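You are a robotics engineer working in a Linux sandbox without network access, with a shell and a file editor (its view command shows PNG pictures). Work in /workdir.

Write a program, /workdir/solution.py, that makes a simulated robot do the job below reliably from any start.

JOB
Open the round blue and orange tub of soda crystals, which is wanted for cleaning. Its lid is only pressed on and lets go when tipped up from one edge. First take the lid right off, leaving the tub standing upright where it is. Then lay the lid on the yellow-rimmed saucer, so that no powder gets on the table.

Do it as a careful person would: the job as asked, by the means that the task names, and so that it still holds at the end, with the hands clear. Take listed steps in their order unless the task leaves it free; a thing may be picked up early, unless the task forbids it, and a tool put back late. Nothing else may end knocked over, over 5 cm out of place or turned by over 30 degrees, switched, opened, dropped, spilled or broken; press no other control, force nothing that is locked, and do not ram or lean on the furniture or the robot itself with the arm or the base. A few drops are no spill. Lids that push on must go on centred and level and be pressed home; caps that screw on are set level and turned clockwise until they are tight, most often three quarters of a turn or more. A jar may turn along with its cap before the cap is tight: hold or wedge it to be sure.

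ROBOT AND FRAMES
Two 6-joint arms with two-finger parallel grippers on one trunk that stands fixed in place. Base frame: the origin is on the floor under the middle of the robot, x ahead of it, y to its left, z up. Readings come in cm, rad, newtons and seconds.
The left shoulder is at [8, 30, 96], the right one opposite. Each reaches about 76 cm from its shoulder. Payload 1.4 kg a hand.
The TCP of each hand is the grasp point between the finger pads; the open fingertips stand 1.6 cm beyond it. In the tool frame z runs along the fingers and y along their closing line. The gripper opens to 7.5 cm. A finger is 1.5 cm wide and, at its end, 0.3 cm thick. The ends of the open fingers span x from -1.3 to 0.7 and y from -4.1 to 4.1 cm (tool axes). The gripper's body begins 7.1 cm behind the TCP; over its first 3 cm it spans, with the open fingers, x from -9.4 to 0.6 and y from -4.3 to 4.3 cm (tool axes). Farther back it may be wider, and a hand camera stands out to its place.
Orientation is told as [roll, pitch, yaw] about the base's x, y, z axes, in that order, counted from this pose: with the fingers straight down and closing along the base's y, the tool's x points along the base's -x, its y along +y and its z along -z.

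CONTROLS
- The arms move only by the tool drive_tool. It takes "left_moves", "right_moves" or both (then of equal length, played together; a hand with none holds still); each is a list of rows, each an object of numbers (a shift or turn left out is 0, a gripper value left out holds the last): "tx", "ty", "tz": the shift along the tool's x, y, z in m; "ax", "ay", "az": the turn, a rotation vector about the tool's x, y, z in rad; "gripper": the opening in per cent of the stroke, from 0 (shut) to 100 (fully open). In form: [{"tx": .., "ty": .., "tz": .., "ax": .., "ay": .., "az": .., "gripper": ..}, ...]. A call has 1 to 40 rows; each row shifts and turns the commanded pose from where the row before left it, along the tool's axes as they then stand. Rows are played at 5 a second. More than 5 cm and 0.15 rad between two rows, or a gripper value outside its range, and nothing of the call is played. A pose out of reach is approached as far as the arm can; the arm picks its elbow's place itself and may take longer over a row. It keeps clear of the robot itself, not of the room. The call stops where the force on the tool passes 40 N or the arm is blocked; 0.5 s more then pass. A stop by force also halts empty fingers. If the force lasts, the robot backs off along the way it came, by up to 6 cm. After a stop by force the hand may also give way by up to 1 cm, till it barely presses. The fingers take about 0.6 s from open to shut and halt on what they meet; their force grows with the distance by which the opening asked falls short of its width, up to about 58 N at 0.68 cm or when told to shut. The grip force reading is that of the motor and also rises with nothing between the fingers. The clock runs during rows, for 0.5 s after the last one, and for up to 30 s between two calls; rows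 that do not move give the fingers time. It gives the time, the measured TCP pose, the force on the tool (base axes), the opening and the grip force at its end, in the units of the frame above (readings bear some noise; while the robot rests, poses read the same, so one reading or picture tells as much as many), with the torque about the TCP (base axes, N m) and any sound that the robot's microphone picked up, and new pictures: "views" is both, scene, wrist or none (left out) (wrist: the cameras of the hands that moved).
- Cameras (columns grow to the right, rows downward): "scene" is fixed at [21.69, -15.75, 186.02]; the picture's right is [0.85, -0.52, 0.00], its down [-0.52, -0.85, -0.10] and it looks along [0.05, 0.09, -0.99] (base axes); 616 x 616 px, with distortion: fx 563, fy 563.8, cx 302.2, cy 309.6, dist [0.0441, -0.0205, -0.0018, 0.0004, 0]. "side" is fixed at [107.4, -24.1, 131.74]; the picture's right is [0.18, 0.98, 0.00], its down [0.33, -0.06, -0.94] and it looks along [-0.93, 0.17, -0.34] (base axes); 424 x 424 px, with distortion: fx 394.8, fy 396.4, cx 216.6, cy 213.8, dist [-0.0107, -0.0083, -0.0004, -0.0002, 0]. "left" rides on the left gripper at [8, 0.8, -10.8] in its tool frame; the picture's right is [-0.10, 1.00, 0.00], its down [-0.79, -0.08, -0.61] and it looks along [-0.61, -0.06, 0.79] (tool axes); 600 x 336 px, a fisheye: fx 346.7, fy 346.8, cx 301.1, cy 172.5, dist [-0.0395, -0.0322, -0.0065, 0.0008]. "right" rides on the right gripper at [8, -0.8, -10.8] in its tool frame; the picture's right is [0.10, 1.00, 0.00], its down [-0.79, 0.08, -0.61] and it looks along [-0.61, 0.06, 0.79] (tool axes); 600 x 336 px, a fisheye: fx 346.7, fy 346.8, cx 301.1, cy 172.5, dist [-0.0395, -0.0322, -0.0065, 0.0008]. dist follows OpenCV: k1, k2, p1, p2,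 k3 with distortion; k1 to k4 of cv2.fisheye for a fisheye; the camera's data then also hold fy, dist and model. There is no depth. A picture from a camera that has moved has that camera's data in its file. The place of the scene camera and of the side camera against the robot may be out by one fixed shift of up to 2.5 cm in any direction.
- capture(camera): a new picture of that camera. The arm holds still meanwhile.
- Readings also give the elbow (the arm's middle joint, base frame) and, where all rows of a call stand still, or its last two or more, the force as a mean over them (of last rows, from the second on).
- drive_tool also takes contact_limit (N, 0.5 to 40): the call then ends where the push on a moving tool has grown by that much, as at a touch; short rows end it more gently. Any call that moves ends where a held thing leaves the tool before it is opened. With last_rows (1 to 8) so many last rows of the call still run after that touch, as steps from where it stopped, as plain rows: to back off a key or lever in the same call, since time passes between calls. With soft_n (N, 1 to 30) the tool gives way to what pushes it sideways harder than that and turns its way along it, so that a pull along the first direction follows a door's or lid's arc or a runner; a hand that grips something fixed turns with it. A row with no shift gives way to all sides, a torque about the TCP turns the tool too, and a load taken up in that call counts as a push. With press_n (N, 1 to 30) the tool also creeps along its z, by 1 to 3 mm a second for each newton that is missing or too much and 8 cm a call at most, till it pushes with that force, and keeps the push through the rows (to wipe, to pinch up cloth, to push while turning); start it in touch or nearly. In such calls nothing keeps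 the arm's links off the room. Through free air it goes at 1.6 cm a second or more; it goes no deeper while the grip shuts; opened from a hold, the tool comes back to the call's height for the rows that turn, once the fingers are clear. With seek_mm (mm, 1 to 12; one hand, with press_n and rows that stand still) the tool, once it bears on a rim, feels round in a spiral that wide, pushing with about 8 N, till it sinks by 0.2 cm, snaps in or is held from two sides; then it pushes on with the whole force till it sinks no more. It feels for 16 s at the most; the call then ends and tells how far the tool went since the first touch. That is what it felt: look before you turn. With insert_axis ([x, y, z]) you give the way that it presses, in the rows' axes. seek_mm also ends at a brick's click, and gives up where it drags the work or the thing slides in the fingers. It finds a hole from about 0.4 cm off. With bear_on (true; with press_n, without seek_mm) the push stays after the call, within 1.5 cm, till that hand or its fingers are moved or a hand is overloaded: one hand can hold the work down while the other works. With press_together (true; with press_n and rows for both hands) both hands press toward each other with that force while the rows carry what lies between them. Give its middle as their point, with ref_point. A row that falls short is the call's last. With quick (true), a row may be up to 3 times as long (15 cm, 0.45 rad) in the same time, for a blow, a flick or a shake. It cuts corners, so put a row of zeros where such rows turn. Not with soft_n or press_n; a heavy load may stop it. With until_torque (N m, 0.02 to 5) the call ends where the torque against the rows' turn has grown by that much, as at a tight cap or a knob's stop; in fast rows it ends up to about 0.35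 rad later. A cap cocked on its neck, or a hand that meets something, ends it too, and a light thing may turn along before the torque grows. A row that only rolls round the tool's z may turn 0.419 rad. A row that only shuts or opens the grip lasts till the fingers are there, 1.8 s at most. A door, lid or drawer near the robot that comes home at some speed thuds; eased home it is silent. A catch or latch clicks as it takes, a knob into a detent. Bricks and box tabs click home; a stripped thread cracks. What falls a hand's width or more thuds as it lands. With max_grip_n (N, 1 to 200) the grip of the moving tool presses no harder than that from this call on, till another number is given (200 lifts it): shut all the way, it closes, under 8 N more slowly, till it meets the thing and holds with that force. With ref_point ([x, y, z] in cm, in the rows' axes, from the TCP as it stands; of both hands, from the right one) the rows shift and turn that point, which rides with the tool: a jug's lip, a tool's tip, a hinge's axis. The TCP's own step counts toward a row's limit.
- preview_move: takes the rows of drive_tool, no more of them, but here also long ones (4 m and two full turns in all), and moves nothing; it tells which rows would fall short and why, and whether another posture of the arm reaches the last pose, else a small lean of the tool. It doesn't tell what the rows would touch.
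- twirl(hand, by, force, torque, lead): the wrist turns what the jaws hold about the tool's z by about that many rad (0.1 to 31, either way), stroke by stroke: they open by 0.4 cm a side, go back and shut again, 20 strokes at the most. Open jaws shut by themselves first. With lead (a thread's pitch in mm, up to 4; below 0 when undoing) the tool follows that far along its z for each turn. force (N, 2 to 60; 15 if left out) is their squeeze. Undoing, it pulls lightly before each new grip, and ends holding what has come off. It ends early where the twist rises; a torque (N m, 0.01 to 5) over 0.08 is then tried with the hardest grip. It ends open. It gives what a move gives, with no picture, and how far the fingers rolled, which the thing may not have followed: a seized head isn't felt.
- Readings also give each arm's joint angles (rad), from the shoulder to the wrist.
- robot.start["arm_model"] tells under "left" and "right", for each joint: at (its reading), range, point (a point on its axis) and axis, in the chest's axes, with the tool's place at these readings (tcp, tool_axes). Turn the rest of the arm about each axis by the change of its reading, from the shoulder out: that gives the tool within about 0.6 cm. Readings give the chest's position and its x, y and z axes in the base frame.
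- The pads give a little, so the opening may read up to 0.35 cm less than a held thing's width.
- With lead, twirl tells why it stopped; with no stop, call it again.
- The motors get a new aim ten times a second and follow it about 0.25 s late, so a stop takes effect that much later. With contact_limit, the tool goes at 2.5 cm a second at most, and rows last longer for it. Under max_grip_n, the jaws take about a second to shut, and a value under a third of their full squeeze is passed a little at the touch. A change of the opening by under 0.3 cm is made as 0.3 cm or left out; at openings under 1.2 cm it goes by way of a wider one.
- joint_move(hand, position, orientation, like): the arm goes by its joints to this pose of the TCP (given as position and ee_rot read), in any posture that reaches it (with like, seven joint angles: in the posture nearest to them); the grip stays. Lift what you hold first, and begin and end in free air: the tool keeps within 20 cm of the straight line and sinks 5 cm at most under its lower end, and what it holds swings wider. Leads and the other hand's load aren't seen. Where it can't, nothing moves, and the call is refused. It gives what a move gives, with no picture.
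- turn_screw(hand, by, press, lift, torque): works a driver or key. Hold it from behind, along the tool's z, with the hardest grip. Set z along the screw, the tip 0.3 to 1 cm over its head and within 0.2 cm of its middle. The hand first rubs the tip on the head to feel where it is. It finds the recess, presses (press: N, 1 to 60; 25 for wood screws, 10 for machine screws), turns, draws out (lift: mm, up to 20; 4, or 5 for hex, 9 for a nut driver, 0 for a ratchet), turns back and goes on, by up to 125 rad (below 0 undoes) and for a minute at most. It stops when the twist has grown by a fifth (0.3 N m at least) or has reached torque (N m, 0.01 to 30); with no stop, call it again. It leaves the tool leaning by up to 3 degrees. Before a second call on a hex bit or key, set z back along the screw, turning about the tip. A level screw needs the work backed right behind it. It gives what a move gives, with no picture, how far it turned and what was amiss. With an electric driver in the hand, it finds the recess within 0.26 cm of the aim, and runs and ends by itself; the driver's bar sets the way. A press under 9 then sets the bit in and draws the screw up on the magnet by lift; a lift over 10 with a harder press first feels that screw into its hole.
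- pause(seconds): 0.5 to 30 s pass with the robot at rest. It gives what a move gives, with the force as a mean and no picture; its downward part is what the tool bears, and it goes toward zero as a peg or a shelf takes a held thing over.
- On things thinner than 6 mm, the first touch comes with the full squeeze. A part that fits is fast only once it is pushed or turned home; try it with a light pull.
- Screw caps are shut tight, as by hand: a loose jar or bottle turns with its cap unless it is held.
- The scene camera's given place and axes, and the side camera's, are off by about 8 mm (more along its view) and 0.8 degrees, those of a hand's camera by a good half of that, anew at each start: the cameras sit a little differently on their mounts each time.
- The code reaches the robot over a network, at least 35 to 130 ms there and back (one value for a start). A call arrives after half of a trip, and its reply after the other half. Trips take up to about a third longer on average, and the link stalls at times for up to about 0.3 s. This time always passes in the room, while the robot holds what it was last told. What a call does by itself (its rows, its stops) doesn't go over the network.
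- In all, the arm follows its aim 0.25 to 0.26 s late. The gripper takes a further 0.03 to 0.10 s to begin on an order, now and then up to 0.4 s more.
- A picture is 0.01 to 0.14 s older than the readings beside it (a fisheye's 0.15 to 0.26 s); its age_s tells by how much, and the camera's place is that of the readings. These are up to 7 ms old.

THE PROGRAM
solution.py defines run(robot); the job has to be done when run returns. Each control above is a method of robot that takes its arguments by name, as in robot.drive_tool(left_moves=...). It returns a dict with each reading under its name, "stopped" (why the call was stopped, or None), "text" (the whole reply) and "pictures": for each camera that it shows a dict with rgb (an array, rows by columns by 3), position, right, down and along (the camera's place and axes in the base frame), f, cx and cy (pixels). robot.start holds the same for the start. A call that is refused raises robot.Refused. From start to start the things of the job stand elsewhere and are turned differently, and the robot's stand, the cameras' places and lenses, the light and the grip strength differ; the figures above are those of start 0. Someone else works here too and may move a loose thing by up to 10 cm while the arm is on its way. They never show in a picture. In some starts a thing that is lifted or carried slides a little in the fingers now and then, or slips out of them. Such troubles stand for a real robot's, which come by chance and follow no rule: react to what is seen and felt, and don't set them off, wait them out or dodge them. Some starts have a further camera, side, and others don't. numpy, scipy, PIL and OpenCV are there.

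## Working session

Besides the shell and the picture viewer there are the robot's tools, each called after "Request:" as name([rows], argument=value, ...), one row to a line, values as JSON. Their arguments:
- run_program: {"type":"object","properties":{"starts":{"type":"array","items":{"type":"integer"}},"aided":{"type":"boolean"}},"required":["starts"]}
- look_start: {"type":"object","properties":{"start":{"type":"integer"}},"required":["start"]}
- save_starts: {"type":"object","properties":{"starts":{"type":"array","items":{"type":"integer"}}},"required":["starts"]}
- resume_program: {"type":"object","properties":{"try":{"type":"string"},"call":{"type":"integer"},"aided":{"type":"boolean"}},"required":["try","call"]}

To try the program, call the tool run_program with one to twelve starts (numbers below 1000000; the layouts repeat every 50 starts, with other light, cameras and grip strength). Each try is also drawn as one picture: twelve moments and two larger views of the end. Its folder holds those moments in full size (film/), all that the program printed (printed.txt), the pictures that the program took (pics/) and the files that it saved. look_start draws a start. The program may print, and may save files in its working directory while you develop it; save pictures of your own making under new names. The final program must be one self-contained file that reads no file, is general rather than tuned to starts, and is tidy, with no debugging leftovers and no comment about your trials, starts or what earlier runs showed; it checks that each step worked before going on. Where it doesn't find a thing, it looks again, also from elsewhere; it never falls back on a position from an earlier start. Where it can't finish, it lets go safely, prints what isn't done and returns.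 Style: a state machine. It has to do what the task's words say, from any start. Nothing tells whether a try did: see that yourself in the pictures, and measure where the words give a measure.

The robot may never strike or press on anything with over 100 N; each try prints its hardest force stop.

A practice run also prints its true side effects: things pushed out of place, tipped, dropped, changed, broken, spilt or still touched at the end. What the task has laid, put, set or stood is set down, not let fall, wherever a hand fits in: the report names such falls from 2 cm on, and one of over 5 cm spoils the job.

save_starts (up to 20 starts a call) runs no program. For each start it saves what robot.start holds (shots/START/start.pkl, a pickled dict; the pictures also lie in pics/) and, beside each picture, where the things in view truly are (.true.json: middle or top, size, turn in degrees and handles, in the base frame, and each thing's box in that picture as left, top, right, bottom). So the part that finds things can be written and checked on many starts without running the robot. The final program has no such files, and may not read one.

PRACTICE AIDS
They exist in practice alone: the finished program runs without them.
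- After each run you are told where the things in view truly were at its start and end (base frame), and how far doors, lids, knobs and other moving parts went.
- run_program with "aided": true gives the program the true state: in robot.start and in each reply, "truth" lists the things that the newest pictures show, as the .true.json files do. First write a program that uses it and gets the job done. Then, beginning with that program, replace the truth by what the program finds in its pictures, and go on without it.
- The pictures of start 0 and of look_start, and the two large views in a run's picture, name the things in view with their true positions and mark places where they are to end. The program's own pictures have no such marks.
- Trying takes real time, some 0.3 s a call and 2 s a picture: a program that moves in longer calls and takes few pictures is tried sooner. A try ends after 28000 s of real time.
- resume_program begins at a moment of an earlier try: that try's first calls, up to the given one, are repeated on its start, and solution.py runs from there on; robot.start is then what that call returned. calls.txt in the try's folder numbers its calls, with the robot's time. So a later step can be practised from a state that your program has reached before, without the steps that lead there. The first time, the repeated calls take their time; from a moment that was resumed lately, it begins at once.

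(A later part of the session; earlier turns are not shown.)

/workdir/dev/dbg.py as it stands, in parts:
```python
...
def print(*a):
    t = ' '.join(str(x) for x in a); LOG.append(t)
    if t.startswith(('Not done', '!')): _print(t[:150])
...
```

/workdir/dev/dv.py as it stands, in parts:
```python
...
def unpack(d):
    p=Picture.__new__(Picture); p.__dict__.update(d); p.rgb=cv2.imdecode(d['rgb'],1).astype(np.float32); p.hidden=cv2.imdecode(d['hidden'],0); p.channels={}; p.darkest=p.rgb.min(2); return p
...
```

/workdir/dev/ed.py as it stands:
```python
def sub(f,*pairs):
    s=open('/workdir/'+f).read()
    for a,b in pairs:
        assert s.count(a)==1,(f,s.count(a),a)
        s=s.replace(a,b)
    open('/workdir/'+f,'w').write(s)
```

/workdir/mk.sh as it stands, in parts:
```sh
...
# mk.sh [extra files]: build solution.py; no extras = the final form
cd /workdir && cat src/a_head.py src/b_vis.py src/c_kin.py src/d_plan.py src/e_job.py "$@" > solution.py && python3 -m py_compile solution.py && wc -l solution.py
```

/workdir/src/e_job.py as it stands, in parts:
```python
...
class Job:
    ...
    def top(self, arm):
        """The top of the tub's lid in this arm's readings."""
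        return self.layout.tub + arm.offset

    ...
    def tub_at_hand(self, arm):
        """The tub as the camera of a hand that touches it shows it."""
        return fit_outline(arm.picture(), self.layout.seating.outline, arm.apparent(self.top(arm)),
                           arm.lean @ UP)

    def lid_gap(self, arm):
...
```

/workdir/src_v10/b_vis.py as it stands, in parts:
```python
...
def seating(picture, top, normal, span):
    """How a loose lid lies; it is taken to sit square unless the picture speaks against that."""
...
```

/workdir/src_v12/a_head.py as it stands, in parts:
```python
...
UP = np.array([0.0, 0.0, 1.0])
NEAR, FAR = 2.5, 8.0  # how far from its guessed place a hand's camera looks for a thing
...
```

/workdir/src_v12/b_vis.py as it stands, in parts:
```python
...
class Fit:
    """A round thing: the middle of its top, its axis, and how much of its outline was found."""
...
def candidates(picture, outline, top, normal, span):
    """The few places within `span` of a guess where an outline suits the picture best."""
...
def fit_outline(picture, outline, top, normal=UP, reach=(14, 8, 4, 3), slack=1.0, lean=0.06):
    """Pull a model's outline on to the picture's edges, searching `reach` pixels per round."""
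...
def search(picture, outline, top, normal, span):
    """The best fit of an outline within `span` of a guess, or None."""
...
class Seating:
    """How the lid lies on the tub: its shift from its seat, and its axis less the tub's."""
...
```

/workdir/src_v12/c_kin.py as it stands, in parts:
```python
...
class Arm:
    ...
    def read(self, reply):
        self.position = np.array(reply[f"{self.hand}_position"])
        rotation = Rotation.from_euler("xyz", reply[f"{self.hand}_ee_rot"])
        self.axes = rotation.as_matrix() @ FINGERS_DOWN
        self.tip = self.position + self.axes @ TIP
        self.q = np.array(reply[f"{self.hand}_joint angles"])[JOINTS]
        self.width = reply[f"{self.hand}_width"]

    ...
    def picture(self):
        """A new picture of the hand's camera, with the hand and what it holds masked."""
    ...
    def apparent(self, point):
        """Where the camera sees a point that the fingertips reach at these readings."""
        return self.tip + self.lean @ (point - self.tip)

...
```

```bash
cd /workdir; cat show.py | head -50; python3 show.py 054_start516 40 45 47 49 2>&1 | tail -3; cat src/b_vis.py
```

```text
exec(open('/workdir/dev/dv.py').read())
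# show.py RUN [call numbers]: overlays of the fits
F=load_fits(sys.argv[1]); want=[int(a) for a in sys.argv[2:]]; ims={}
sc=1.0 if len({f['n'] for f in F if not want or f['n'] in want})>4 else 1.5
for f in F:
    if want and f['n'] not in want: continue
    p=unpack(f['pic']); o=Seating(*f['seat']).outline if f.get('seat') else Seating().outline if f['outline']=='tub_outline' else globals()[f['outline']]; first=f['n'] not in ims
    ims[f['n']]=im=draw(p,o,*f['fit'][:2],scale=sc,col=(0,255,0) if first else (255,0,255),im=ims.get(f['n']))
    cv2.putText(im,f"#{f['n']} {f['fit'][2]} {f['fit'][3]:.2f}",(5,15 if first else 32),0,0.5,(0,255,255),1)
grid(list(ims.values()),3 if sc==1 else 2)
    F=load_fits(sys.argv[1]); want=[int(a) for a in sys.argv[2:]]; ims={}
  File "<string>", line 22, in load_fits
IndexError: list index out of range
# ---------------------------------------------------------------- seeing

class Picture:
    """A picture with its camera model; `hidden` marks pixels covered by the own fingers."""

    def __init__(self, data):
        self.rgb = np.asarray(data["rgb"], np.float32)
        self.position = np.array(data["position"], float)
        self.axes = np.array([data["right"], data["down"], data["along"]], float)
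        self.focal = np.array([data["f"], data.get("fy", data["f"])])
        self.centre = np.array([data["cx"], data["cy"]])
        self.dist = np.r_[data.get("dist", []), np.zeros(5)]
        self.fisheye = data.get("model") == "fisheye"
        self.darkest = self.rgb.min(2)
        self.hidden = np.zeros(self.darkest.shape, np.uint8)
        self.channels = {}

    def project(self, points):
        x, y, z = np.moveaxis((np.asarray(points) - self.position) @ self.axes.T, -1, 0)
        d = self.dist
        if self.fisheye:
            r = np.hypot(x, y) + 1e-9
            t = np.minimum(np.arctan2(r, z), 1.2)
            k = t * np.polyval([d[3], d[2], d[1], d[0], 1.0], t * t) / r
            u, v = x * k, y * k
        else:
            x, y = (np.clip(a / np.maximum(z, 1e-3), -1.2, 1.2) for a in (x, y))
            r2 = x * x + y * y
            k = np.polyval([d[4], d[1], d[0], 1.0], r2)
            u = x * k + 2 * d[2] * x * y + d[3] * (r2 + 2 * x * x)
            v = y * k + d[2] * (r2 + 2 * y * y) + 2 * d[3] * x * y
        return np.stack([u, v], -1) * self.focal + self.centre

    def shows(self, pixels):
        height, width = self.hidden.shape
        inside = np.all((pixels > 2) & (pixels < [width - 3, height - 3]), axis=-1)
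        return inside & (sample(self.hidden, pixels, 0) == 0)

    def channel(self, weights):
        if weights not in self.channels:
            self.channels[weights] = cv2.GaussianBlur(self.rgb @ np.float32(weights), (0, 0), 0.7)
        return self.channels[weights]

    def hide(self, points):
        hull = cv2.convexHull(np.int32(self.project(points)))
        cv2.fillConvexPoly(self.hidden, hull, 1)
        cv2.polylines(self.hidden, [hull], True, 1, 7)


YELLOW, RED, GREEN, REDDISH = (0, 1, -1), (1, 0, 0), (0, 1, 0), (1.5, -1, -0.5)


def sample(image, pixels, order=1):
    return map_coordinates(image, [pixels[..., 1], pixels[..., 0]], order=order, mode="nearest")


@dataclass
class Disc:
    """A bright disc with a yellowish rim, as it appears on a level plane."""
    centre: np.ndarray
    radius: float
    score: float
    band: float  # how far the rim's colour reaches inward: high on the lid, nil on the saucer
    eye: np.ndarray

    def placed(self, radius):
        """Where its middle is if it really has this radius."""
        return self.eye + (self.centre - self.eye) * radius / self.radius

    def at_height(self, height):
        """Where its middle is if it really lies at this height."""
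        return self.placed(self.radius * (height - self.eye[2]) / (self.centre[2] - self.eye[2]))


def find_discs(picture, height, cell=0.25):
    """The discs in a picture, best first, from a plan view of the plane at this height."""
    xs, ys = np.arange(15, 105, cell), np.arange(-60, 60, cell)
    grid = np.stack(np.meshgrid(xs, ys, [height]), -1)[:, :, 0]
    pixels = picture.project(grid)
    seen = picture.shows(pixels).astype(np.float32)
    green, yellow = (sample(picture.channel(c), pixels) for c in (GREEN, YELLOW))
    darkest = sample(cv2.GaussianBlur(picture.darkest, (0, 0), 1.5), pixels)
    white = np.percentile(darkest[seen > 0], 99.7) if seen.any() else 255.0
    bright = np.clip((darkest - 0.72 * white) / (0.18 * white + 1), 0, 1) * seen
    gy, gx = np.gradient(green)
    soft = seen / (np.hypot(gx, gy) + 3)
    ridge = np.clip((yellow - cv2.GaussianBlur(yellow, (0, 0), 4)) / 8, -1, 1) * seen
    size = int(8.5 / cell)
    ox, oy = np.meshgrid(*[np.arange(-size, size + 1) * cell] * 2)
    rho = np.hypot(ox, oy) + 1e-6

    def spread(image, kernel, total):
        return cv2.filter2D(np.float32(image), -1, np.float32(kernel / total.sum()),
                            borderType=cv2.BORDER_CONSTANT)

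    radii = np.arange(5.0, 8.0, 0.125)
    middle = spread(bright, rho < 3.8, rho < 3.8)
    scores = []
    for radius in radii:
        ring, rim = (np.exp(-((rho - r) / cell) ** 2) for r in (radius, radius - 0.25))
        edge = -spread(gx * soft, ring * ox / rho, ring) - spread(gy * soft, ring * oy / rho, ring)
        scores.append((edge + 0.6 * spread(ridge, rim, rim)) * (0.3 + 0.7 * middle))
    scores = np.array(scores)
    best, discs = scores.max(0), []
    while best.max() > 0.5 and len(discs) < 4:
        row, col = np.unravel_index(best.argmax(), best.shape)
        centre, radius = grid[row, col], radii[scores[:, row, col].argmax()]
        rings = centre + spokes(UP, 48) * radius * np.array([0.4, 0.6, 0.89, 0.92])[:, None, None]
        tint = np.median(sample(picture.channel(YELLOW), picture.project(rings)), axis=1)
        discs.append(Disc(centre, radius, best.max(), tint[2:].mean() - tint[:2].mean(),
                          picture.position))
        best[np.linalg.norm(grid - centre, axis=-1) < 8] = 0
    return discs


# Steps of colour round a centre: the colour, a radius with more of it and one with less.
LID_MARKS = ((YELLOW, 5.6, 4.62), (YELLOW, 5.6, 6.2), (YELLOW, 3.9, 4.62))
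SAUCER_MARKS = ((YELLOW, 6.85, 7.5), (YELLOW, 6.85, 6.3), (GREEN, 6.7, 7.5))


def find_marks(picture, marks, guess, normal, span):
    """The place level with a guess where such marks show best, and how well, from 0 to 1."""
    line = np.arange(-span, span + 0.01, 0.2)
    places = guess + lattice(line, line, [0])
    steps = []
    for colour, *radii in marks:
        more, less = (picture.project(places[:, None] + r * spokes(normal, 36)) for r in radii)
        step = sample(picture.channel(colour), more) - sample(picture.channel(colour), less)
        steps.append(step / (np.abs(step) + 10) * picture.shows(more) * picture.shows(less))
    scores = np.mean(steps, axis=(0, 2))
    return places[scores.argmax()], scores.max()


def find_lid(picture, guess, normal, span):
    """Where a fixed camera shows the lid's rim and printed ring, level with a guess, or None."""
    lid, score = find_marks(picture, LID_MARKS, guess, normal, span)
    return lid if score > 0.28 else None


def lid_stray(picture, saucer, height, normal=UP):
    """How far from the saucer's middle the lid shows, being at this height over it, or None."""
    lid = find_lid(picture, saucer + height * UP, normal, FAR)
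    if lid is None:
        return None
    picture.hide(lid + (LID_RADIUS - 0.3) * spokes(normal, 24) - 0.3 * UP)
    saucer, score = find_marks(picture, SAUCER_MARKS, lid - height * UP, UP, 6.0)
    return level(lid - saucer) if score > 0.2 else None


@dataclass
class Fit:
    """A round thing: the middle of its top, its axis, and how much of its outline was found."""
    top: np.ndarray
    normal: np.ndarray
    found: int
    share: float


def circle_edge(centre, radius, normal, keep, inward, colour):
    """An outline: points, tangents, the way to the side with more of `colour`, and the colour."""
    rays = spokes(normal, len(keep))
    inner = inward[0] * -rays + inward[1] * normal
    return centre + radius * rays, np.cross(normal, rays), inner, keep, colour


def upright_edges(eye, top, normal, depths, radii, colour, sign):
    """The two sides of a standing round body as seen from `eye`."""
    away = eye - top - normal * ((eye - top) @ normal)
    cosine = np.clip(radii / np.linalg.norm(away), 0, 0.99)[:, None]
    across = np.cross(normal, unit(away))
    edges = []
    for side in (1, -1):
        rays = cosine * unit(away) + side * np.sqrt(1 - cosine ** 2) * across
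        points = top - np.outer(depths, normal) + radii[:, None] * rays
        edges.append((points, np.tile(normal, (len(depths), 1)), -sign * rays,
                      np.ones(len(depths), bool), colour))
    return edges


def lid_outline(eye, top, normal):
    """The edges of the lid's skirt and of its printed ring, as far as they show from `eye`."""
    facing, above = spokes(normal, 90) @ (eye - top), (eye - top) @ normal
    near, far = facing > LID_RADIUS + 1, facing < LID_RADIUS - 1
    upper = far & (above > 1.2) | near & (above < 0.2)
    depths, ring = np.linspace(0.2, 0.7, 4), top - RING_DEPTH * normal
    ring_shows = np.full(90, above > max(4, 0.27 * facing.max()))
    return [circle_edge(top - LID_HEIGHT * normal, LID_RADIUS, normal, near, (0, 1), YELLOW),
            circle_edge(top, LID_RADIUS, normal, upper, (0, -1), YELLOW),
            circle_edge(ring, RING_OUTER, normal, ring_shows, (-1, 0), YELLOW),
            circle_edge(ring, RING_INNER, normal, ring_shows, (1, 0), YELLOW),
            *upright_edges(eye, top, normal, depths, np.full(4, LID_RADIUS), YELLOW, 1)]


def body_outline(eye, top, normal):
    """The edges of the tub's label, for a tub whose shut lid would have its top at `top`."""
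    facing, above = spokes(normal, 90) @ (eye - top), (eye - top) @ normal
    near = facing > LID_RADIUS + 1.5
    depths = np.linspace(2.2 + 0.08 * max(above, 0), 9.8, 22)
    return [circle_edge(top - LABEL_TOP * normal, wall_radius(LABEL_TOP), normal,
                        near & (above < 0.45 * facing - 3), (0, 1), RED),
            circle_edge(top - LABEL_BOTTOM * normal, wall_radius(LABEL_BOTTOM), normal, near,
                        (0, -1), RED),
            *upright_edges(eye, top, normal, depths, wall_radius(depths), REDDISH, -1)]


def saucer_outline(eye, top, normal):
    return [circle_edge(top, SAUCER_RADIUS, normal, np.ones(90, bool), (1, 0), GREEN)]


def contrast(picture, outline, top, normal, shifts):
    """How well the picture's colours agree with an outline, for each of its shifts."""
    total = np.zeros(len(shifts))
    for points, _, inward, keep, colour in outline(picture.position, top, normal):
        if keep.any():
            some = np.flatnonzero(keep)[::keep.sum() // 12 + 1]
            inner, outer = (picture.project(points[some] + side * inward[some] + shifts[:, None])
                            for side in (0.35, -0.35))
            image = picture.channel(colour)
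            step = sample(image, inner, 0) - sample(image, outer, 0)
            agreement = np.tanh(step / 40) * (picture.shows(inner) & picture.shows(outer))
            total += agreement.mean(1) * keep.sum() ** 0.25
    return total


def candidates(picture, outline, top, normal, span):
    """The few places within `span` of a guess where an outline suits the picture best."""
    along = unit(top - picture.position)
    across = np.arange(-span, span + 0.01, 0.4)
    shifts = lattice(across, across, across[1::3]) @ np.vstack([spokes(along, 4)[:2], along])
    shifts = shifts[np.abs(shifts[:, 2]) < 4.5]
    scores = contrast(picture, outline, top, normal, shifts)
    for _ in range(4):
        shift = shifts[scores.argmax()]
        scores[np.linalg.norm(shifts - shift, axis=1) < 2] = -np.inf
        yield top + shift


def fit_outline(picture, outline, top, normal=UP, reach=(14, 8, 4, 3), slack=1.0, lean=0.06):
    """Pull a model's outline on to the picture's edges, searching `reach` pixels per round."""
    tilts = spokes(normal, 4)[:2]
    state = np.r_[top, 0.0, 0.0]

    def edges(x):
        return outline(picture.position, x[:3], unit(normal + x[3:] @ tilts))

    for span in reach:
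        steps = np.arange(-span - 1.5, span + 1.51, 0.5)
        normals, hits, usable, visible = [], [], [], 0
        for points, tangents, inward, keep, colour in edges(state):
            pixels = picture.project(points)
            along = unit(picture.project(points + 0.02 * tangents) - pixels + 1e-9)
            out = along[:, ::-1] * [1, -1]
            inner = picture.project(points + 0.02 * inward) - pixels
            out *= np.where((out * inner).sum(1) > 0, -1, 1)[:, None]
            probes = pixels[:, None] + out[:, None] * steps[:, None]
            profile = sample(picture.channel(colour), probes)
            drop, offsets = profile[:, :-4] - profile[:, 4:], steps[2:-2]
            at = (drop * (1 - 0.4 * np.abs(offsets) / span))[:, 1:-1].argmax(1) + 1
            before, peak, after = (drop[np.arange(len(at)), at + k] for k in (-1, 0, 1))
            fine = np.clip(0.25 * (before - after) / np.minimum(before - 2 * peak + after, -1e-6),
                           -0.5, 0.5)
            hit = pixels + out * (offsets[at] + fine)[:, None]
            keep = keep & picture.shows(pixels)
            glare = (peak <= 10) & (sample(picture.darkest, pixels) > 230)
            visible += keep @ np.where(glare, 0.3, 1.0)
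            normals.append(out)
            hits.append(hit)
            usable.append(keep & picture.shows(hit) & (peak > 10))
        usable = np.concatenate(usable)
        if usable.sum() < 15:
            return Fit(state[:3], normal, 0, 0.0)
        normals, hits = np.vstack(normals)[usable], np.vstack(hits)[usable]

        def misfit(x):
            points = np.vstack([edge[0] for edge in edges(x)])[usable]
            return np.r_[((picture.project(points) - hits) * normals).sum(1),
                         (x[:3] - top) / slack, x[3:] / lean]

        result = least_squares(misfit, state, loss="cauchy", f_scale=max(0.7, span / 4),
                               x_scale=[1, 1, 1, 0.1, 0.1], max_nfev=12)
        state = result.x
    found = int((np.abs(result.fun[:-5]) < 1.5).sum())
    return Fit(state[:3], unit(normal + state[3:] @ tilts), found, found / visible)


def search(picture, outline, top, normal, span):
    """The best fit of an outline within `span` of a guess, or None."""
    fits = [fit_outline(picture, outline, top, normal)] if span <= NEAR else []
    places = candidates(picture, outline, top, normal, span)
    while len(fits) < 4 and not any(fit.share > 0.8 and fit.found > 30 for fit in fits):
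        fits.append(fit_outline(picture, outline, next(places), normal))
    best = max(fits, key=lambda fit: fit.share * fit.found)
    expected = np.linalg.norm(best.top - top) < 1.2 and best.normal @ normal > np.cos(0.06)
    return best if best.found > 30 and best.share > (0.45 if expected else 0.65) else None


class Seating:
    """How the lid lies on the tub: its shift from its seat, and its axis less the tub's."""

    def __init__(self, shift=(0, 0, 0), slope=(0, 0, 0)):
        self.shift, self.slope = np.array(shift, float), np.array(slope, float)
        self.askew = np.linalg.norm(level(self.shift)) > ASKEW

    @classmethod
    def across(cls, shift):
        """That of a lid that lies across the tub's rim; it droops where it stands out."""
        return cls(shift + 0.2 * UP, 0.085 * unit(shift) + 0.022 * shift)

    def overhang(self, ahead):
        """How far it is shifted toward a hand that comes this way."""
        return -self.shift @ ahead

    def outline(self, eye, top, normal):
        body = [] if self.askew else body_outline(eye, top - self.shift, normal)
        return lid_outline(eye, top, unit(normal + self.slope)) + body


def read_seating(picture, top, normal):
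    """How a loosened lid lies: square, unless an edge of its skirt shows to be on the tub's rim."""
    lid = search(picture, lid_outline, top, normal, FAR)
    if lid is None:
        return Seating()
    body = fit_outline(picture, body_outline, lid.top, lid.normal, (6, 4, 3), slack=0.4, lean=0.05)
    slope = lid.normal - body.normal
    tilt = np.linalg.norm(slope)
    if tilt > 0.04 and body.share > 0.7 and np.linalg.norm(lid.top - body.top) < 1.5:
        return Seating(LID_RADIUS * tilt * UP + 0.15 * unit(slope), slope)
    return Seating()


def lid_rise(picture, body):
    """How far the skirt on the camera's side stands above its seat on this tub; nan if unseen."""
    rays = spokes(body.normal, 120)
    rays = rays[rays @ (picture.position - body.top) > LID_RADIUS + 3]
    rises = np.arange(-0.4, 3.0, 0.04)
    skirt = body.top + LID_RADIUS * rays[:, None] + np.outer(rises - LID_HEIGHT, body.normal)
    pixels = picture.project(skirt)
    yellow = sample(picture.channel(YELLOW), pixels)
    yellow *= np.minimum.accumulate(picture.shows(pixels), axis=1)
    peak = yellow.max(1)
    strong = peak > max(25, 0.5 * peak.max())
    lowest = (yellow > 0.55 * peak[:, None]).argmax(1)
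    return np.median(rises[lowest[strong]]) if strong.sum() > 4 else np.nan


def body_shift(picture, top, normal, way):
    """How far the tub's body has moved along this way from its given place."""
    grid = lattice(np.arange(-1.0, 4.0, 0.3), [-0.4, 0, 0.4], np.linspace(-0.5, 0.5, 5))
    shifts = grid @ [way, np.cross(UP, way), UP]
    return grid[contrast(picture, body_outline, top, normal, shifts).argmax(), 0]


def finger_match(picture, position, axes, width, shifts):
    """How well the fingers' outline lies on edges if the camera is shifted so (tool axes)."""
    steps = np.diff(FINGER, axis=0)
    counts = np.ceil(np.linalg.norm(steps, axis=1) * 1.5 + 1).astype(int)
    points = np.vstack([a + np.outer((np.arange(n) + 0.5) / n, step)
                        for a, step, n in zip(FINGER, steps, counts)]) + [0, width / 2, 0]
    points, tangents = (np.vstack([v, v * [1, -1, 1]]) @ axes.T
                        for v in (points, np.repeat(unit(steps), counts, axis=0)))
    points = points + position
    along = unit(picture.project(points + 0.02 * tangents) - picture.project(points))
    pixels = picture.project(points - (shifts @ axes.T)[:, None])
    edge = 0.0
    for colour in (RED, GREEN):
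        gy, gx = np.gradient(cv2.GaussianBlur(np.sqrt(picture.channel(colour)), (0, 0), 0.8))
        edge += np.abs(sample(gx, pixels) * along[:, 1] - sample(gy, pixels) * along[:, 0])
    return (edge / (edge + 0.6)).mean(1)
```

```bash
cd /workdir; sed -n 1,40p dev/dv.py; python3 show.py 54_516 40 45 47 49 2>&1 | tail -3; cat src/c_kin.py
```

```text
import pickle,json,time,glob,sys,os
for f in ('a_head','b_vis','c_kin'): exec(open(f'/workdir/src/{f}.py').read())
np.set_printoptions(precision=2,suppress=True,linewidth=170)
def load_pic(path):
    d=json.load(open(path[:-4]+'.json')); d['rgb']=cv2.imread(path)[:,:,::-1]; return d
def draw(p,outline,top,normal,scale=1.5,col=(0,255,0),im=None):
    if im is None:
        im=p.rgb[:,:,::-1].copy(); im[p.hidden>0]=im[p.hidden>0]*0.7+[60,0,60]
        im=cv2.resize(im.astype(np.uint8),None,fx=scale,fy=scale,interpolation=cv2.INTER_CUBIC)
    for pts,_,_,keep,_ in outline(p.position,top,normal):
        for u in p.project(pts[keep]): cv2.circle(im,tuple(np.round((u+.5)*scale-.5).astype(int)),1,col,-1)
    return im
def grid(ims,n,out='/workdir/v/a.png'):
    H=max(i.shape[0] for i in ims); W=max(i.shape[1] for i in ims)
    ims=[np.pad(i,((0,H-i.shape[0]),(0,W-i.shape[1]),(0,0))) for i in ims]
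    while len(ims)%n: ims.append(ims[0]*0)
    cv2.imwrite(out,np.vstack([np.hstack(ims[k:k+n]) for k in range(0,len(ims),n)]))

def unpack(d):
    p=Picture.__new__(Picture); p.__dict__.update(d); p.rgb=cv2.imdecode(d['rgb'],1).astype(np.float32); p.hidden=cv2.imdecode(d['hidden'],0); p.channels={}; p.darkest=p.rgb.min(2); return p
def load_fits(run):
    a,_,b=str(run).partition("_"); return pickle.load(open(glob.glob(f"/workdir/runs/{int(a):03d}_start{b or chr(42)}/fits.pkl")[0],"rb"))


# ---------------------------------------------------------------- the arms

class Kinematics:
    """A swivel, three parallel pitch joints, and a wrist whose yaw and roll axes meet."""

    STRAIGHT = np.array([0, 0, np.pi / 2, 0, np.pi / 2, 0])

    def __init__(self, start, hand):
        model, chest = start["arm_model"][hand], np.array(start["chest axes"])
        self.at = np.array(model["at"])[JOINTS]
        self.low, self.high = np.array(model["range"])[JOINTS].T
        self.axis = unit(np.array(model["axis"])[JOINTS] @ chest)
        self.point = start["chest position"] + np.array(model["point"])[JOINTS] @ chest
        self.tcp = start["chest position"] + np.array(model["tcp"]) @ chest
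        self.tool = Rotation.from_matrix((np.array(model["tool_axes"]) @ chest).T).as_matrix()

        position, self.straight, points, axes = self.chain(self.STRAIGHT)
        wrist = points[4] + axes[4] * (axes[4] @ (points[5] - points[4]))
        self.wrist = self.straight.T @ (wrist - position)
        self.signs = np.sign(axes[range(6), [2, 1, 1, 1, 2, 0]])
        self.links = np.diff(np.vstack([points[:4], wrist]), axis=0) @ [1j, 0, 1]
        self.stretched = np.pi / 2 - np.angle(self.links[2] / self.links[1])

    def chain(self, q):
        """The tool's position and axes, and a point and the axis of each joint."""
        rotation, shift, points, axes = np.eye(3), np.zeros(3), [], []
        for point, axis, angle in zip(self.point, self.axis, q - self.at):
            points.append(rotation @ point + shift)
            axes.append(rotation @ axis)
            rotation = rotation @ turn(axis * angle)
            shift = points[-1] - rotation @ point
        return rotation @ self.tcp + shift, rotation @ self.tool, np.array(points), np.array(axes)

    def pose(self, q):
        return self.chain(q)[:2]

    def solve(self, position, axes, least_bend=-np.inf):
        """The joint angles for a pose, whatever their limits; too far bends the elbow backward."""
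        reach = position + axes @ self.wrist - self.point[0]
        swivel = azimuth_of(reach)
        pitch, yaw, roll = Rotation.from_matrix(
            turn(-swivel * UP) @ axes @ self.straight.T).as_euler("YZX")
        foot, upper, fore, hand = self.links
        goal = reach[2] + 1j * np.hypot(*reach[:2]) - foot - hand * np.exp(1j * pitch)
        cosine = (abs(goal) ** 2 - abs(upper) ** 2 - abs(fore) ** 2) / (2 * abs(upper * fore))
        bend = np.arccos(max(cosine, -1)) if cosine < 1 else -np.arccosh(cosine)
        elbow = max(bend, least_bend) - np.angle(fore / upper)
        shoulder = np.angle(goal / (upper + fore * np.exp(1j * elbow)))
        angles = [swivel, shoulder, elbow, pitch - shoulder - elbow, yaw, roll]
        return self.STRAIGHT + self.signs * angles

    def margin(self, q):
        """How far the joints are from their limits, a stretched elbow and a locked wrist."""
        bend = q[2] - self.stretched
        return min(*(q - self.low), *(self.high - q), bend * abs(bend) - 0.03, np.sin(q[4]) - 0.2)

    def reaches(self, q, room):
        return np.all((self.low + room < q) & (q < self.high - room)) and q[2] > self.stretched

    def give(self, q, force, point=TIP):
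        """By how much the soft joints must be aimed beyond q to push so at a point of the tool."""
        position, tool, points, axes = self.chain(q)
        return np.cross(axes, position + tool @ point - points) @ force / 100 / STIFFNESS

    def strain(self, q, aim, most_lag=10.5, most_force=27.0):
        """How hard the arm is held off its aim; well past 1 the robot takes it for blocked."""
        position, _, points, axes = self.chain(q)
        levers, lag = np.cross(axes, position - points), self.pose(aim)[0] - position
        force = 100 * np.linalg.solve(levers.T @ (levers / STIFFNESS[:, None]), lag)
        return max(np.linalg.norm(lag) / most_lag, np.sqrt(np.linalg.norm(force) / most_force))

    def balls(self, q):
        """Centres and radii of balls that stand for the hand and the forearm."""
        position, tool, points, _ = self.chain(q)
        forearm = np.linspace(points[3], points[2], 4)
        return np.vstack([position + HULL[:, :3] @ tool.T, forearm]), np.r_[HULL[:, 3], [3.3] * 4]

    def lowest(self, q):
        centres, radii = self.balls(q)
        return (centres[:, 2] - radii).min()


class Arm:
    """One arm: its readings, its aim, and what its camera has told about its errors."""

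    def __init__(self, robot, hand):
        self.robot, self.hand = robot, hand
        self.kin = Kinematics(robot.start, hand)
        self.read(robot.start)
        self.aim = self.q
        self.home = np.array([self.q[0], -0.12, 1.52, 1.35, np.pi / 2, 0.0])  # raised, drawn back
        self.holds_lid = False
        self.offset = np.zeros(3)  # a thing's place in the readings, against that in the layout
        self.lean = np.eye(3)  # turns true directions into those of the readings
        self.mount = np.zeros(3)  # the camera's true place against its given one, tool axes
        self.finger_views = []
        self.calibrate(Picture(robot.start["pictures"][hand]))

    def read(self, reply):
        self.position = np.array(reply[f"{self.hand}_position"])
        rotation = Rotation.from_euler("xyz", reply[f"{self.hand}_ee_rot"])
        self.axes = rotation.as_matrix() @ FINGERS_DOWN
        self.tip = self.position + self.axes @ TIP
        self.q = np.array(reply[f"{self.hand}_joint angles"])[JOINTS]
        self.width = reply[f"{self.hand}_width"]

    def calibrate(self, picture):
        """Place the camera on its mount by where it sees the open fingers."""
        self.finger_views.append((picture, self.position, self.axes, self.width))
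        self.mount = np.zeros(3)
        for step, count in ((0.08, 19), (0.025, 4)):
            line = np.arange(-count, count + 1) * step
            shifts = self.mount + lattice(line, line, line[1::2]) @ picture.axes @ self.axes
            self.mount = shifts[sum(finger_match(*v, shifts) for v in self.finger_views).argmax()]

    def picture(self):
        """A new picture of the hand's camera, with the hand and what it holds masked."""
        data = self.robot.capture(camera=self.hand)["pictures"][self.hand]
        if self.width > STROKE - 0.5 and len(self.finger_views) < 2:
            self.calibrate(Picture(data))
        picture = Picture(data)
        picture.position += self.axes @ self.mount
        finger = np.vstack([FINGER, [[0.8, 2.4, -7], [-9, 0, -7]]]) + [0, self.width / 2, 0]
        body = np.array([[x, y, z] for x in (1.5, -9) for y in (-6, 6) for z in (-6.6, -9)])
        parts = [finger, finger * [1, -1, 1], body] + [HELD_LID] * self.holds_lid
        for part in parts:
            picture.hide(self.position + part @ self.axes.T)
        return picture

    def feels_lid(self):
        return 0.5 < self.width < 1.4

    def locate(self, picture, outline, guess, span):
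        """Where a level thing is in the arm's readings, or None; also learns how these lean."""
        fit = search(picture, outline, self.apparent(guess), self.lean @ UP, span)
        if fit is None:
            return None
        self.lean = turn(np.cross(UP, fit.normal))
        return self.actual(fit.top)

    def apparent(self, point):
        """Where the camera sees a point that the fingertips reach at these readings."""
        return self.tip + self.lean @ (point - self.tip)

    def actual(self, point):
        """The readings at which the fingertips reach a point that the camera sees here."""
        return self.tip + self.lean.T @ (point - self.tip)

    def solve(self, tip, axes, least_bend=-np.inf):
        """The joint readings at which the fingertips are at `tip` and the tool truly has `axes`."""
        return self.kin.solve(tip - self.lean @ axes @ TIP, self.lean @ axes, least_bend)

    def angles(self, tip, axes):
        """The same for a pose that has to be in reach."""
        q = self.solve(tip, axes)
        if not self.kin.reaches(q, -0.05):
            raise Setback(f"the {self.hand} arm does not reach")
        return q

    def straight(self, tip, axes):
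        """Aims that take the fingertips along a line, leading each joint by its friction."""
        here = self.lean.T @ self.axes
        swing = turn_vector(axes @ here.T)
        parts = np.linspace(0, 1, int(np.linalg.norm(tip - self.tip) / 2) + 2)
        poses = [(self.tip + f * (tip - self.tip), turn(f * swing) @ here) for f in parts]
        line = np.array([self.solve(*pose, LEAST_BEND) for pose in poses])
        steps, lead = np.diff(line, axis=0), self.aim - self.q
        ways = np.clip(steps / 0.002, -1, 1)
        leads = ways * np.clip(np.sign(steps) * lead, FRICTION_LAG, 2 * FRICTION_LAG)
        return list(line[1:] + self.q - line[0] + leads)

    def shifted(self, shift):
        """The aim for moving the hand a little while it keeps pushing as it does."""
        here, there = (self.kin.solve(self.position + s, self.axes, LEAST_BEND) for s in (0, shift))
        return self.aim + there - here

    def overhead(self, goal, floor):
        """Aims that lead to `goal` with the whole hand above `floor` on the way."""
        path, start = [self.aim], self.kin.pose(self.aim)
        for rise in np.arange(1.5, floor - self.kin.lowest(self.aim) + 1.5, 1.5):
            q = self.kin.solve(start[0] + rise * UP, start[1])
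            if not self.kin.reaches(q, 0.03):
                break
            path.append(q)
        for q in np.linspace(path[-1], goal, 14)[:-1]:
            while self.kin.lowest(q) < floor and q[1] > self.kin.low[1] + 0.1:
                q[1] -= 0.01
            path.append(q)
        return path + [goal]

    def course(self, path, pace):
        """A path cut fine, and how many rows it takes to get to each of its points."""
        path = np.clip([self.aim, *path], self.kin.low + 0.01, self.kin.high - 0.01)
        fine = np.vstack([self.aim, *(np.linspace(a, b, 4)[1:] for a, b in zip(path, path[1:]))])
        poses = [self.kin.pose(q) for q in fine]
        steps = [max(np.linalg.norm(b[0] - a[0]) / pace,
                     np.linalg.norm(turn_vector(b[1] @ a[1].T)) / 0.11, 1e-6)
                 for a, b in zip(poses, poses[1:])]
        return fine, np.r_[0, np.cumsum(steps)]

    def rows(self, aims, width):
        """The rows of drive_tool that lead through these aims."""
        poses, rows = [self.kin.pose(q) for q in (self.aim, *aims)], []
        for (a, axes), (b, then) in zip(poses, poses[1:]):
            step = np.r_[axes.T @ (b - a) / 100, turn_vector(axes.T @ then)]
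            rows.append(dict(zip(("tx", "ty", "tz", "ax", "ay", "az"), step.tolist())))
            if width is not None:
                rows[-1]["gripper"] = float(np.clip(100 * width / STROKE, 0, 100))
        return rows


class Arms:
    """Both arms, driven alone or together along paths of joint angles."""

    def __init__(self, robot):
        self.robot = robot
        self.both = [Arm(robot, hand) for hand in HANDS]

    def drive(self, paths, widths=None, pace=3.5, rest=1, **options):
        """Follow the paths at `pace` cm a row, then rest some rows; a stop is a setback."""
        courses = {arm: arm.course(path, pace) for arm, path in paths.items()}
        count = max(int(np.ceil(rows[-1])) for _, rows in courses.values())
        parts = np.r_[np.linspace(0, 1, max(count, 1) + 1)[1:], [1] * rest]
        for chunk in np.array_split(parts, (len(parts) + 39) // 40):
            moves = {}
            for arm, (fine, rows) in courses.items():
                aims = np.column_stack([np.interp(chunk * rows[-1], rows, q) for q in fine.T])
                moves[f"{arm.hand}_moves"] = arm.rows(aims, (widths or {}).get(arm))
                arm.aim = aims[-1]
            reply = self.robot.drive_tool(**moves, **options)
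            for arm in self.both:
                arm.read(reply)
                if reply["stopped"]:
                    arm.aim = arm.q
            if reply["stopped"]:
                raise Setback(reply["stopped"])

    def reset(self, arm):
        """Set the robot's commanded pose to the arm's aim; a stop leaves the two apart."""
        position, axes = arm.kin.pose(arm.aim)
        orientation = Rotation.from_matrix(axes @ FINGERS_DOWN).as_euler("xyz")
        try:
            arm.read(self.robot.joint_move(hand=arm.hand, position=position.tolist(),
                                           orientation=orientation.tolist(),
                                           like=np.insert(arm.aim, 2, 0).tolist()))
        except self.robot.Refused as refusal:
            print(f"The {arm.hand} arm's aim stays uncertain: {refusal}")

    def settle(self, poses, tolerance=0.25, **options):
        """Bring the fingertips to their poses, making up for sag and friction."""
        for _ in range(4):
            paths = {arm: arm.straight(tip, axes) for arm, (tip, axes) in poses.items()
                     if np.linalg.norm((arm.tip - tip) * [0.6, 0.6, 1]) > tolerance}
            if paths:
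                self.drive(paths, **options)

    def glide(self, arm, tip, axes, pace):
        self.drive({arm: arm.straight(tip, axes)}, pace=pace)

    def grip(self, arm, width, **options):
        self.drive({arm: []}, {arm: width}, **options)
```

View /workdir/v/a.png

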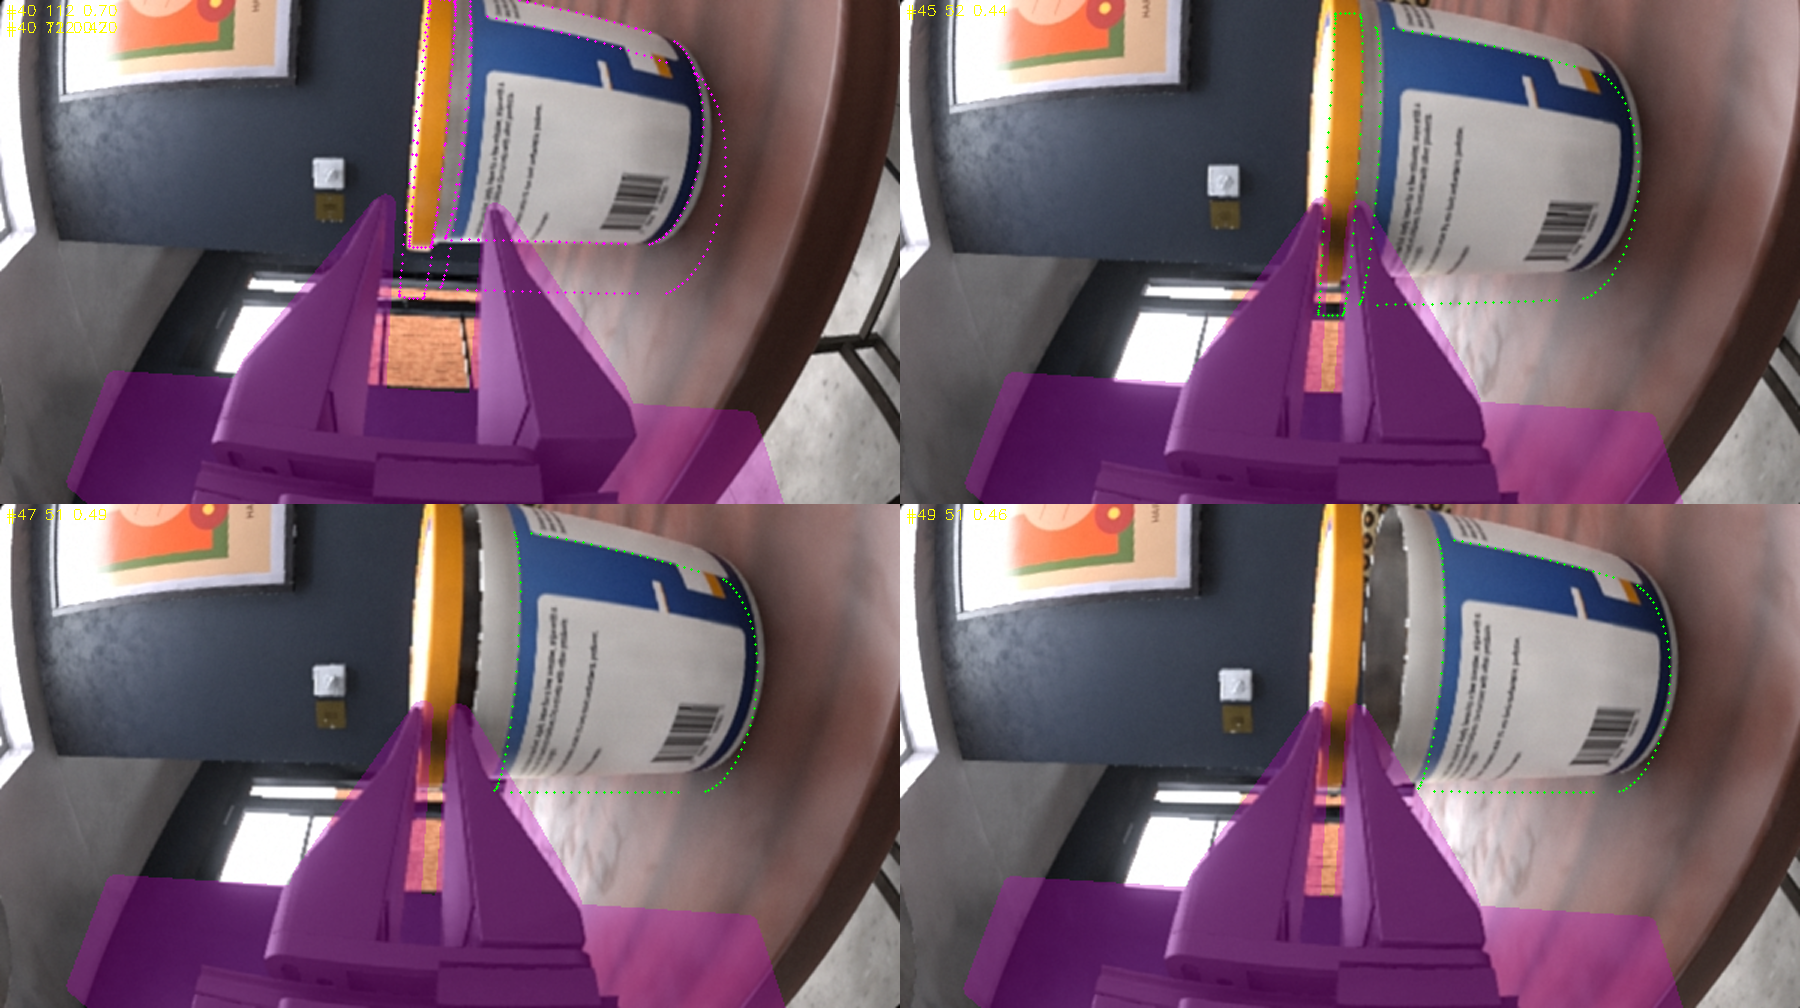

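```bash
cd /workdir; cat > dev/t80.py <<'EOF'
exec(open('/workdir/dev/dv.py').read())
import re
from multiprocessing import Pool
def one(d):
    out=[]
    try: F=pickle.load(open(d+'/fits.pkl','rb')); L=open(d+'/log.txt').read().split('\n')
    except Exception: return out
    state=None; want={}
    first=False
    for l in L:
        if l and not l.startswith((' ','!')): state=l.strip(); first=True
        m=re.match(r'  #(\d+) cap',l)
        if m and first and state in('pry','free'): want[int(m.group(1))]=state; first=False
    for f in F:
        if f['n'] in want and f.get('seat') is not None:
            st=want.pop(f['n'])
            p=unpack(f['pic']); o=Seating(*f['seat']).outline
            s=search(p,o,f['top'],f['normal'],NEAR)
            out.append((os.path.basename(d),f['n'],st,f['fit'][3],f['fit'][2],None if s is None else (s.share,s.found,np.linalg.norm(s.top-f['fit'][0]),np.linalg.norm(s.top-f['top']))))
    return out
ds=sorted(glob.glob('/workdir/runs/04[5-9]*')+glob.glob('/workdir/runs/05*'))
with Pool(8) as P: R=sum(P.map(one,ds),[])
print(len(R))
for st in('pry','free'):
    s=np.array([r[3] for r in R if r[2]==st]); print(st,len(s),np.percentile(s,[0,2,5,10,25,50]))
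for r in R:
    if r[3]<0.6 or r[5] is None or r[5][2]>0.2: print(r[:3],'%.2f'%r[3],r[4],None if r[5] is None else np.round(r[5],2))
EOF
nproc; time python3 dev/t80.py
```

```text
2
262
pry 147 [0.62 0.75 0.77 0.79 0.83 0.86]
free 115 [0.39 0.49 0.56 0.63 0.69 0.74]
('045_start108', 44, 'pry') 0.78 97 [  0.78 101.     0.37   0.7 ]
('045_start108', 64, 'pry') 0.77 101 [  0.83 106.     0.22   0.6 ]
('046_start100', 47, 'free') 0.69 97 [  0.65 103.     0.47   0.45]
('046_start3', 48, 'free') 0.59 68 [ 0.59 68.    0.    0.72]
('047_start216', 48, 'free') 0.76 90 [  0.75 109.     0.62   0.34]
('050_start132', 90, 'free') 0.68 65 None
('051_start117', 45, 'free') 0.68 88 [ 0.72 90.    0.49  0.32]
('051_start278', 112, 'free') 0.73 80 [ 0.89 33.    0.75  0.98]
('051_start283', 45, 'free') 0.55 76 [ 0.55 76.    0.    0.48]
('051_start283', 108, 'free') 0.60 82 [ 0.89 34.    0.51  0.66]
('052_start283', 46, 'free') 0.53 72 [ 0.56 76.    0.05  0.21]
('052_start283', 110, 'free') 0.75 84 [ 0.94 33.    0.67  0.75]
('052_start304', 154, 'free') 0.53 68 None
('052_start310', 73, 'free') 0.64 103 [  0.7  111.     0.38   1.  ]
('052_start364', 86, 'free') 0.61 86 None
('052_start430', 48, 'free') 0.72 80 [ 0.69 88.    0.22  0.47]
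('053_start283', 45, 'free') 0.57 78 [ 0.57 78.    0.    0.14]
('053_start304', 116, 'free') 0.39 59 None
('053_start333', 47, 'free') 0.60 63 [ 0.64 67.    0.6   0.67]
('053_start356', 93, 'free') 0.47 19 [ 0.97 31.    3.55  3.26]
('053_start364', 46, 'free') 0.63 67 None
('053_start375', 75, 'free') 0.69 60 [ 0.75 64.    0.94  0.89]
('054_start503', 79, 'free') 0.69 79 [ 0.65 88.    0.74  0.46]
('054_start513', 68, 'free') 0.78 94 [  0.72 108.     0.76   0.26]
('054_start516', 45, 'free') 0.44 52 [  0.73 102.     1.23   0.39]
('054_start516', 81, 'pry') 0.64 87 [ 0.69 87.    0.75  0.85]
real	2m27.179s
user	4m10.141s
sys	0m1.628s
```

```bash
cd /workdir; cat > dev/t81.py <<'EOF'
exec(open('/workdir/dev/dv.py').read())
import re
from multiprocessing import Pool
def one(d):
    out=[]
    try: F=pickle.load(open(d+'/fits.pkl','rb')); L=open(d+'/log.txt').read().split('\n')
    except Exception: return out
    state=None; want={}
    first=False
    for l in L:
        if l and not l.startswith((' ','!')): state=l.strip(); first=True
        m=re.match(r'  #(\d+) cap',l)
        if m and first and state in('pry','free'): want[int(m.group(1))]=state; first=False
    for f in F:
        if f['n'] in want and f.get('seat') is not None:
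            st=want.pop(f['n'])
            p=unpack(f['pic']); o=Seating(*f['seat']).outline
            fits=[fit_outline(p,o,f['top'],f['normal'],r) for r in((14,8,4,3),(8,4,3),(5,4,3))]
            fits.append(fit_outline(p,o,next(candidates(p,o,f['top'],f['normal'],1.2)),f['normal'],(8,4,3)))
            out.append((os.path.basename(d),f['n'],st,Seating(*f['seat']).askew,[(s.share,s.found,np.linalg.norm(s.top-fits[0].top),np.linalg.norm(s.top-f['top'])) for s in fits]))
    return out
ds=sorted(glob.glob('/workdir/runs/04[5-9]*')+glob.glob('/workdir/runs/05*'))
with Pool(2) as P: R=sum(P.map(one,ds),[])
pickle.dump(R,open('/workdir/dev/t81.pkl','wb'))
for r in R:
    a=np.array(r[4]); sc=a[:,0]*a[:,1]
    if a[0,0]<0.6 or sc.max()>1.15*sc[0]: print(r[:4],' '.join('%.2f/%d/%.1f/%.1f'%tuple(x) for x in a))
EOF
time python3 dev/t81.py
```

```text
('045_start108', 64, 'pry', np.False_) 0.77/101/0.0/0.7 0.77/101/0.0/0.7 0.82/105/0.2/0.6 0.83/109/0.2/0.6
('045_start108', 86, 'pry', np.False_) 0.79/104/0.0/0.8 0.60/74/1.3/0.9 0.64/79/1.3/0.9 0.87/114/0.1/0.8
('046_start3', 48, 'free', np.False_) 0.59/68/0.0/0.7 0.59/68/0.0/0.7 0.54/61/0.3/0.8 0.61/82/0.8/0.4
('051_start278', 112, 'free', np.True_) 0.00/0/0.0/0.0 0.00/0/0.0/0.0 0.00/0/0.0/0.0 0.90/35/1.0/1.0
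('051_start283', 45, 'free', np.False_) 0.55/76/0.0/0.5 0.55/76/0.0/0.5 0.54/75/0.0/0.5 0.55/76/0.0/0.5
('051_start283', 108, 'free', np.True_) 0.00/0/0.0/0.0 0.00/0/0.0/0.0 0.00/0/0.0/0.0 1.00/36/0.5/0.5
('052_start283', 46, 'free', np.False_) 0.53/72/0.0/0.2 0.54/74/0.0/0.2 0.56/75/0.0/0.2 0.54/74/0.1/0.2
('052_start283', 110, 'free', np.True_) 0.00/0/0.0/0.0 0.00/0/0.0/0.0 0.00/0/0.0/0.0 0.94/33/0.6/0.6
('052_start304', 154, 'free', np.True_) 0.00/0/0.0/3.0 0.00/0/4.3/3.3 0.65/30/2.8/0.8 0.00/0/4.1/2.0
('052_start310', 73, 'free', np.False_) 0.64/103/0.0/1.0 0.65/105/0.0/1.0 0.64/104/0.0/1.0 0.69/110/0.4/1.0
('052_start364', 86, 'free', np.True_) 0.00/0/0.0/6.2 0.45/19/4.0/2.2 0.47/21/4.4/1.8 0.83/20/6.2/0.5
('053_start283', 45, 'free', np.False_) 0.57/78/0.0/0.1 0.58/79/0.0/0.1 0.57/78/0.0/0.1 0.57/78/0.0/0.1
('053_start304', 116, 'free', np.False_) 0.39/59/0.0/2.2 0.47/49/1.4/0.8 0.46/50/1.3/0.9 0.39/59/0.0/2.2
('053_start356', 93, 'free', np.True_) 0.47/19/0.0/0.7 0.00/0/0.7/0.0 0.00/0/0.7/0.0 0.91/39/1.4/1.1
('053_start364', 46, 'free', np.False_) 0.63/67/0.0/1.5 0.76/74/1.5/0.1 0.77/74/1.5/0.1 0.61/62/0.5/1.0
('054_start516', 45, 'free', np.False_) 0.44/52/0.0/0.8 0.74/85/1.2/0.6 0.74/85/1.2/0.6 0.74/85/1.2/0.7
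real	2m16.153s
user	4m16.192s
sys	0m0.769s
```

```bash
cd /workdir; python3 - <<'EOF'
exec(open('/workdir/dev/ed.py').read())
sub('src/b_vis.py',
('''    found: int
    share: float

''','''    found: int
    share: float

    def merit(self):
        return self.share * self.found

'''),
('''    best = max(fits, key=lambda fit: fit.share * fit.found)
''','''    best = max(fits, key=Fit.merit)
'''))
sub('src/e_job.py',
('''        return fit_outline(arm.picture(), self.layout.seating.outline, arm.apparent(self.top(arm)),
                           arm.lean @ UP)
''','''        picture, top = arm.picture(), arm.apparent(self.top(arm))
        return max((fit_outline(picture, self.layout.seating.outline, top, arm.lean @ UP, reach)
                    for reach in ((14, 8, 4, 3), (8, 4, 3))), key=Fit.merit)
'''))
EOF
./mk.sh dev/dbg.py; awk 'length>100' src/*.py
```

```text
1566 solution.py
```

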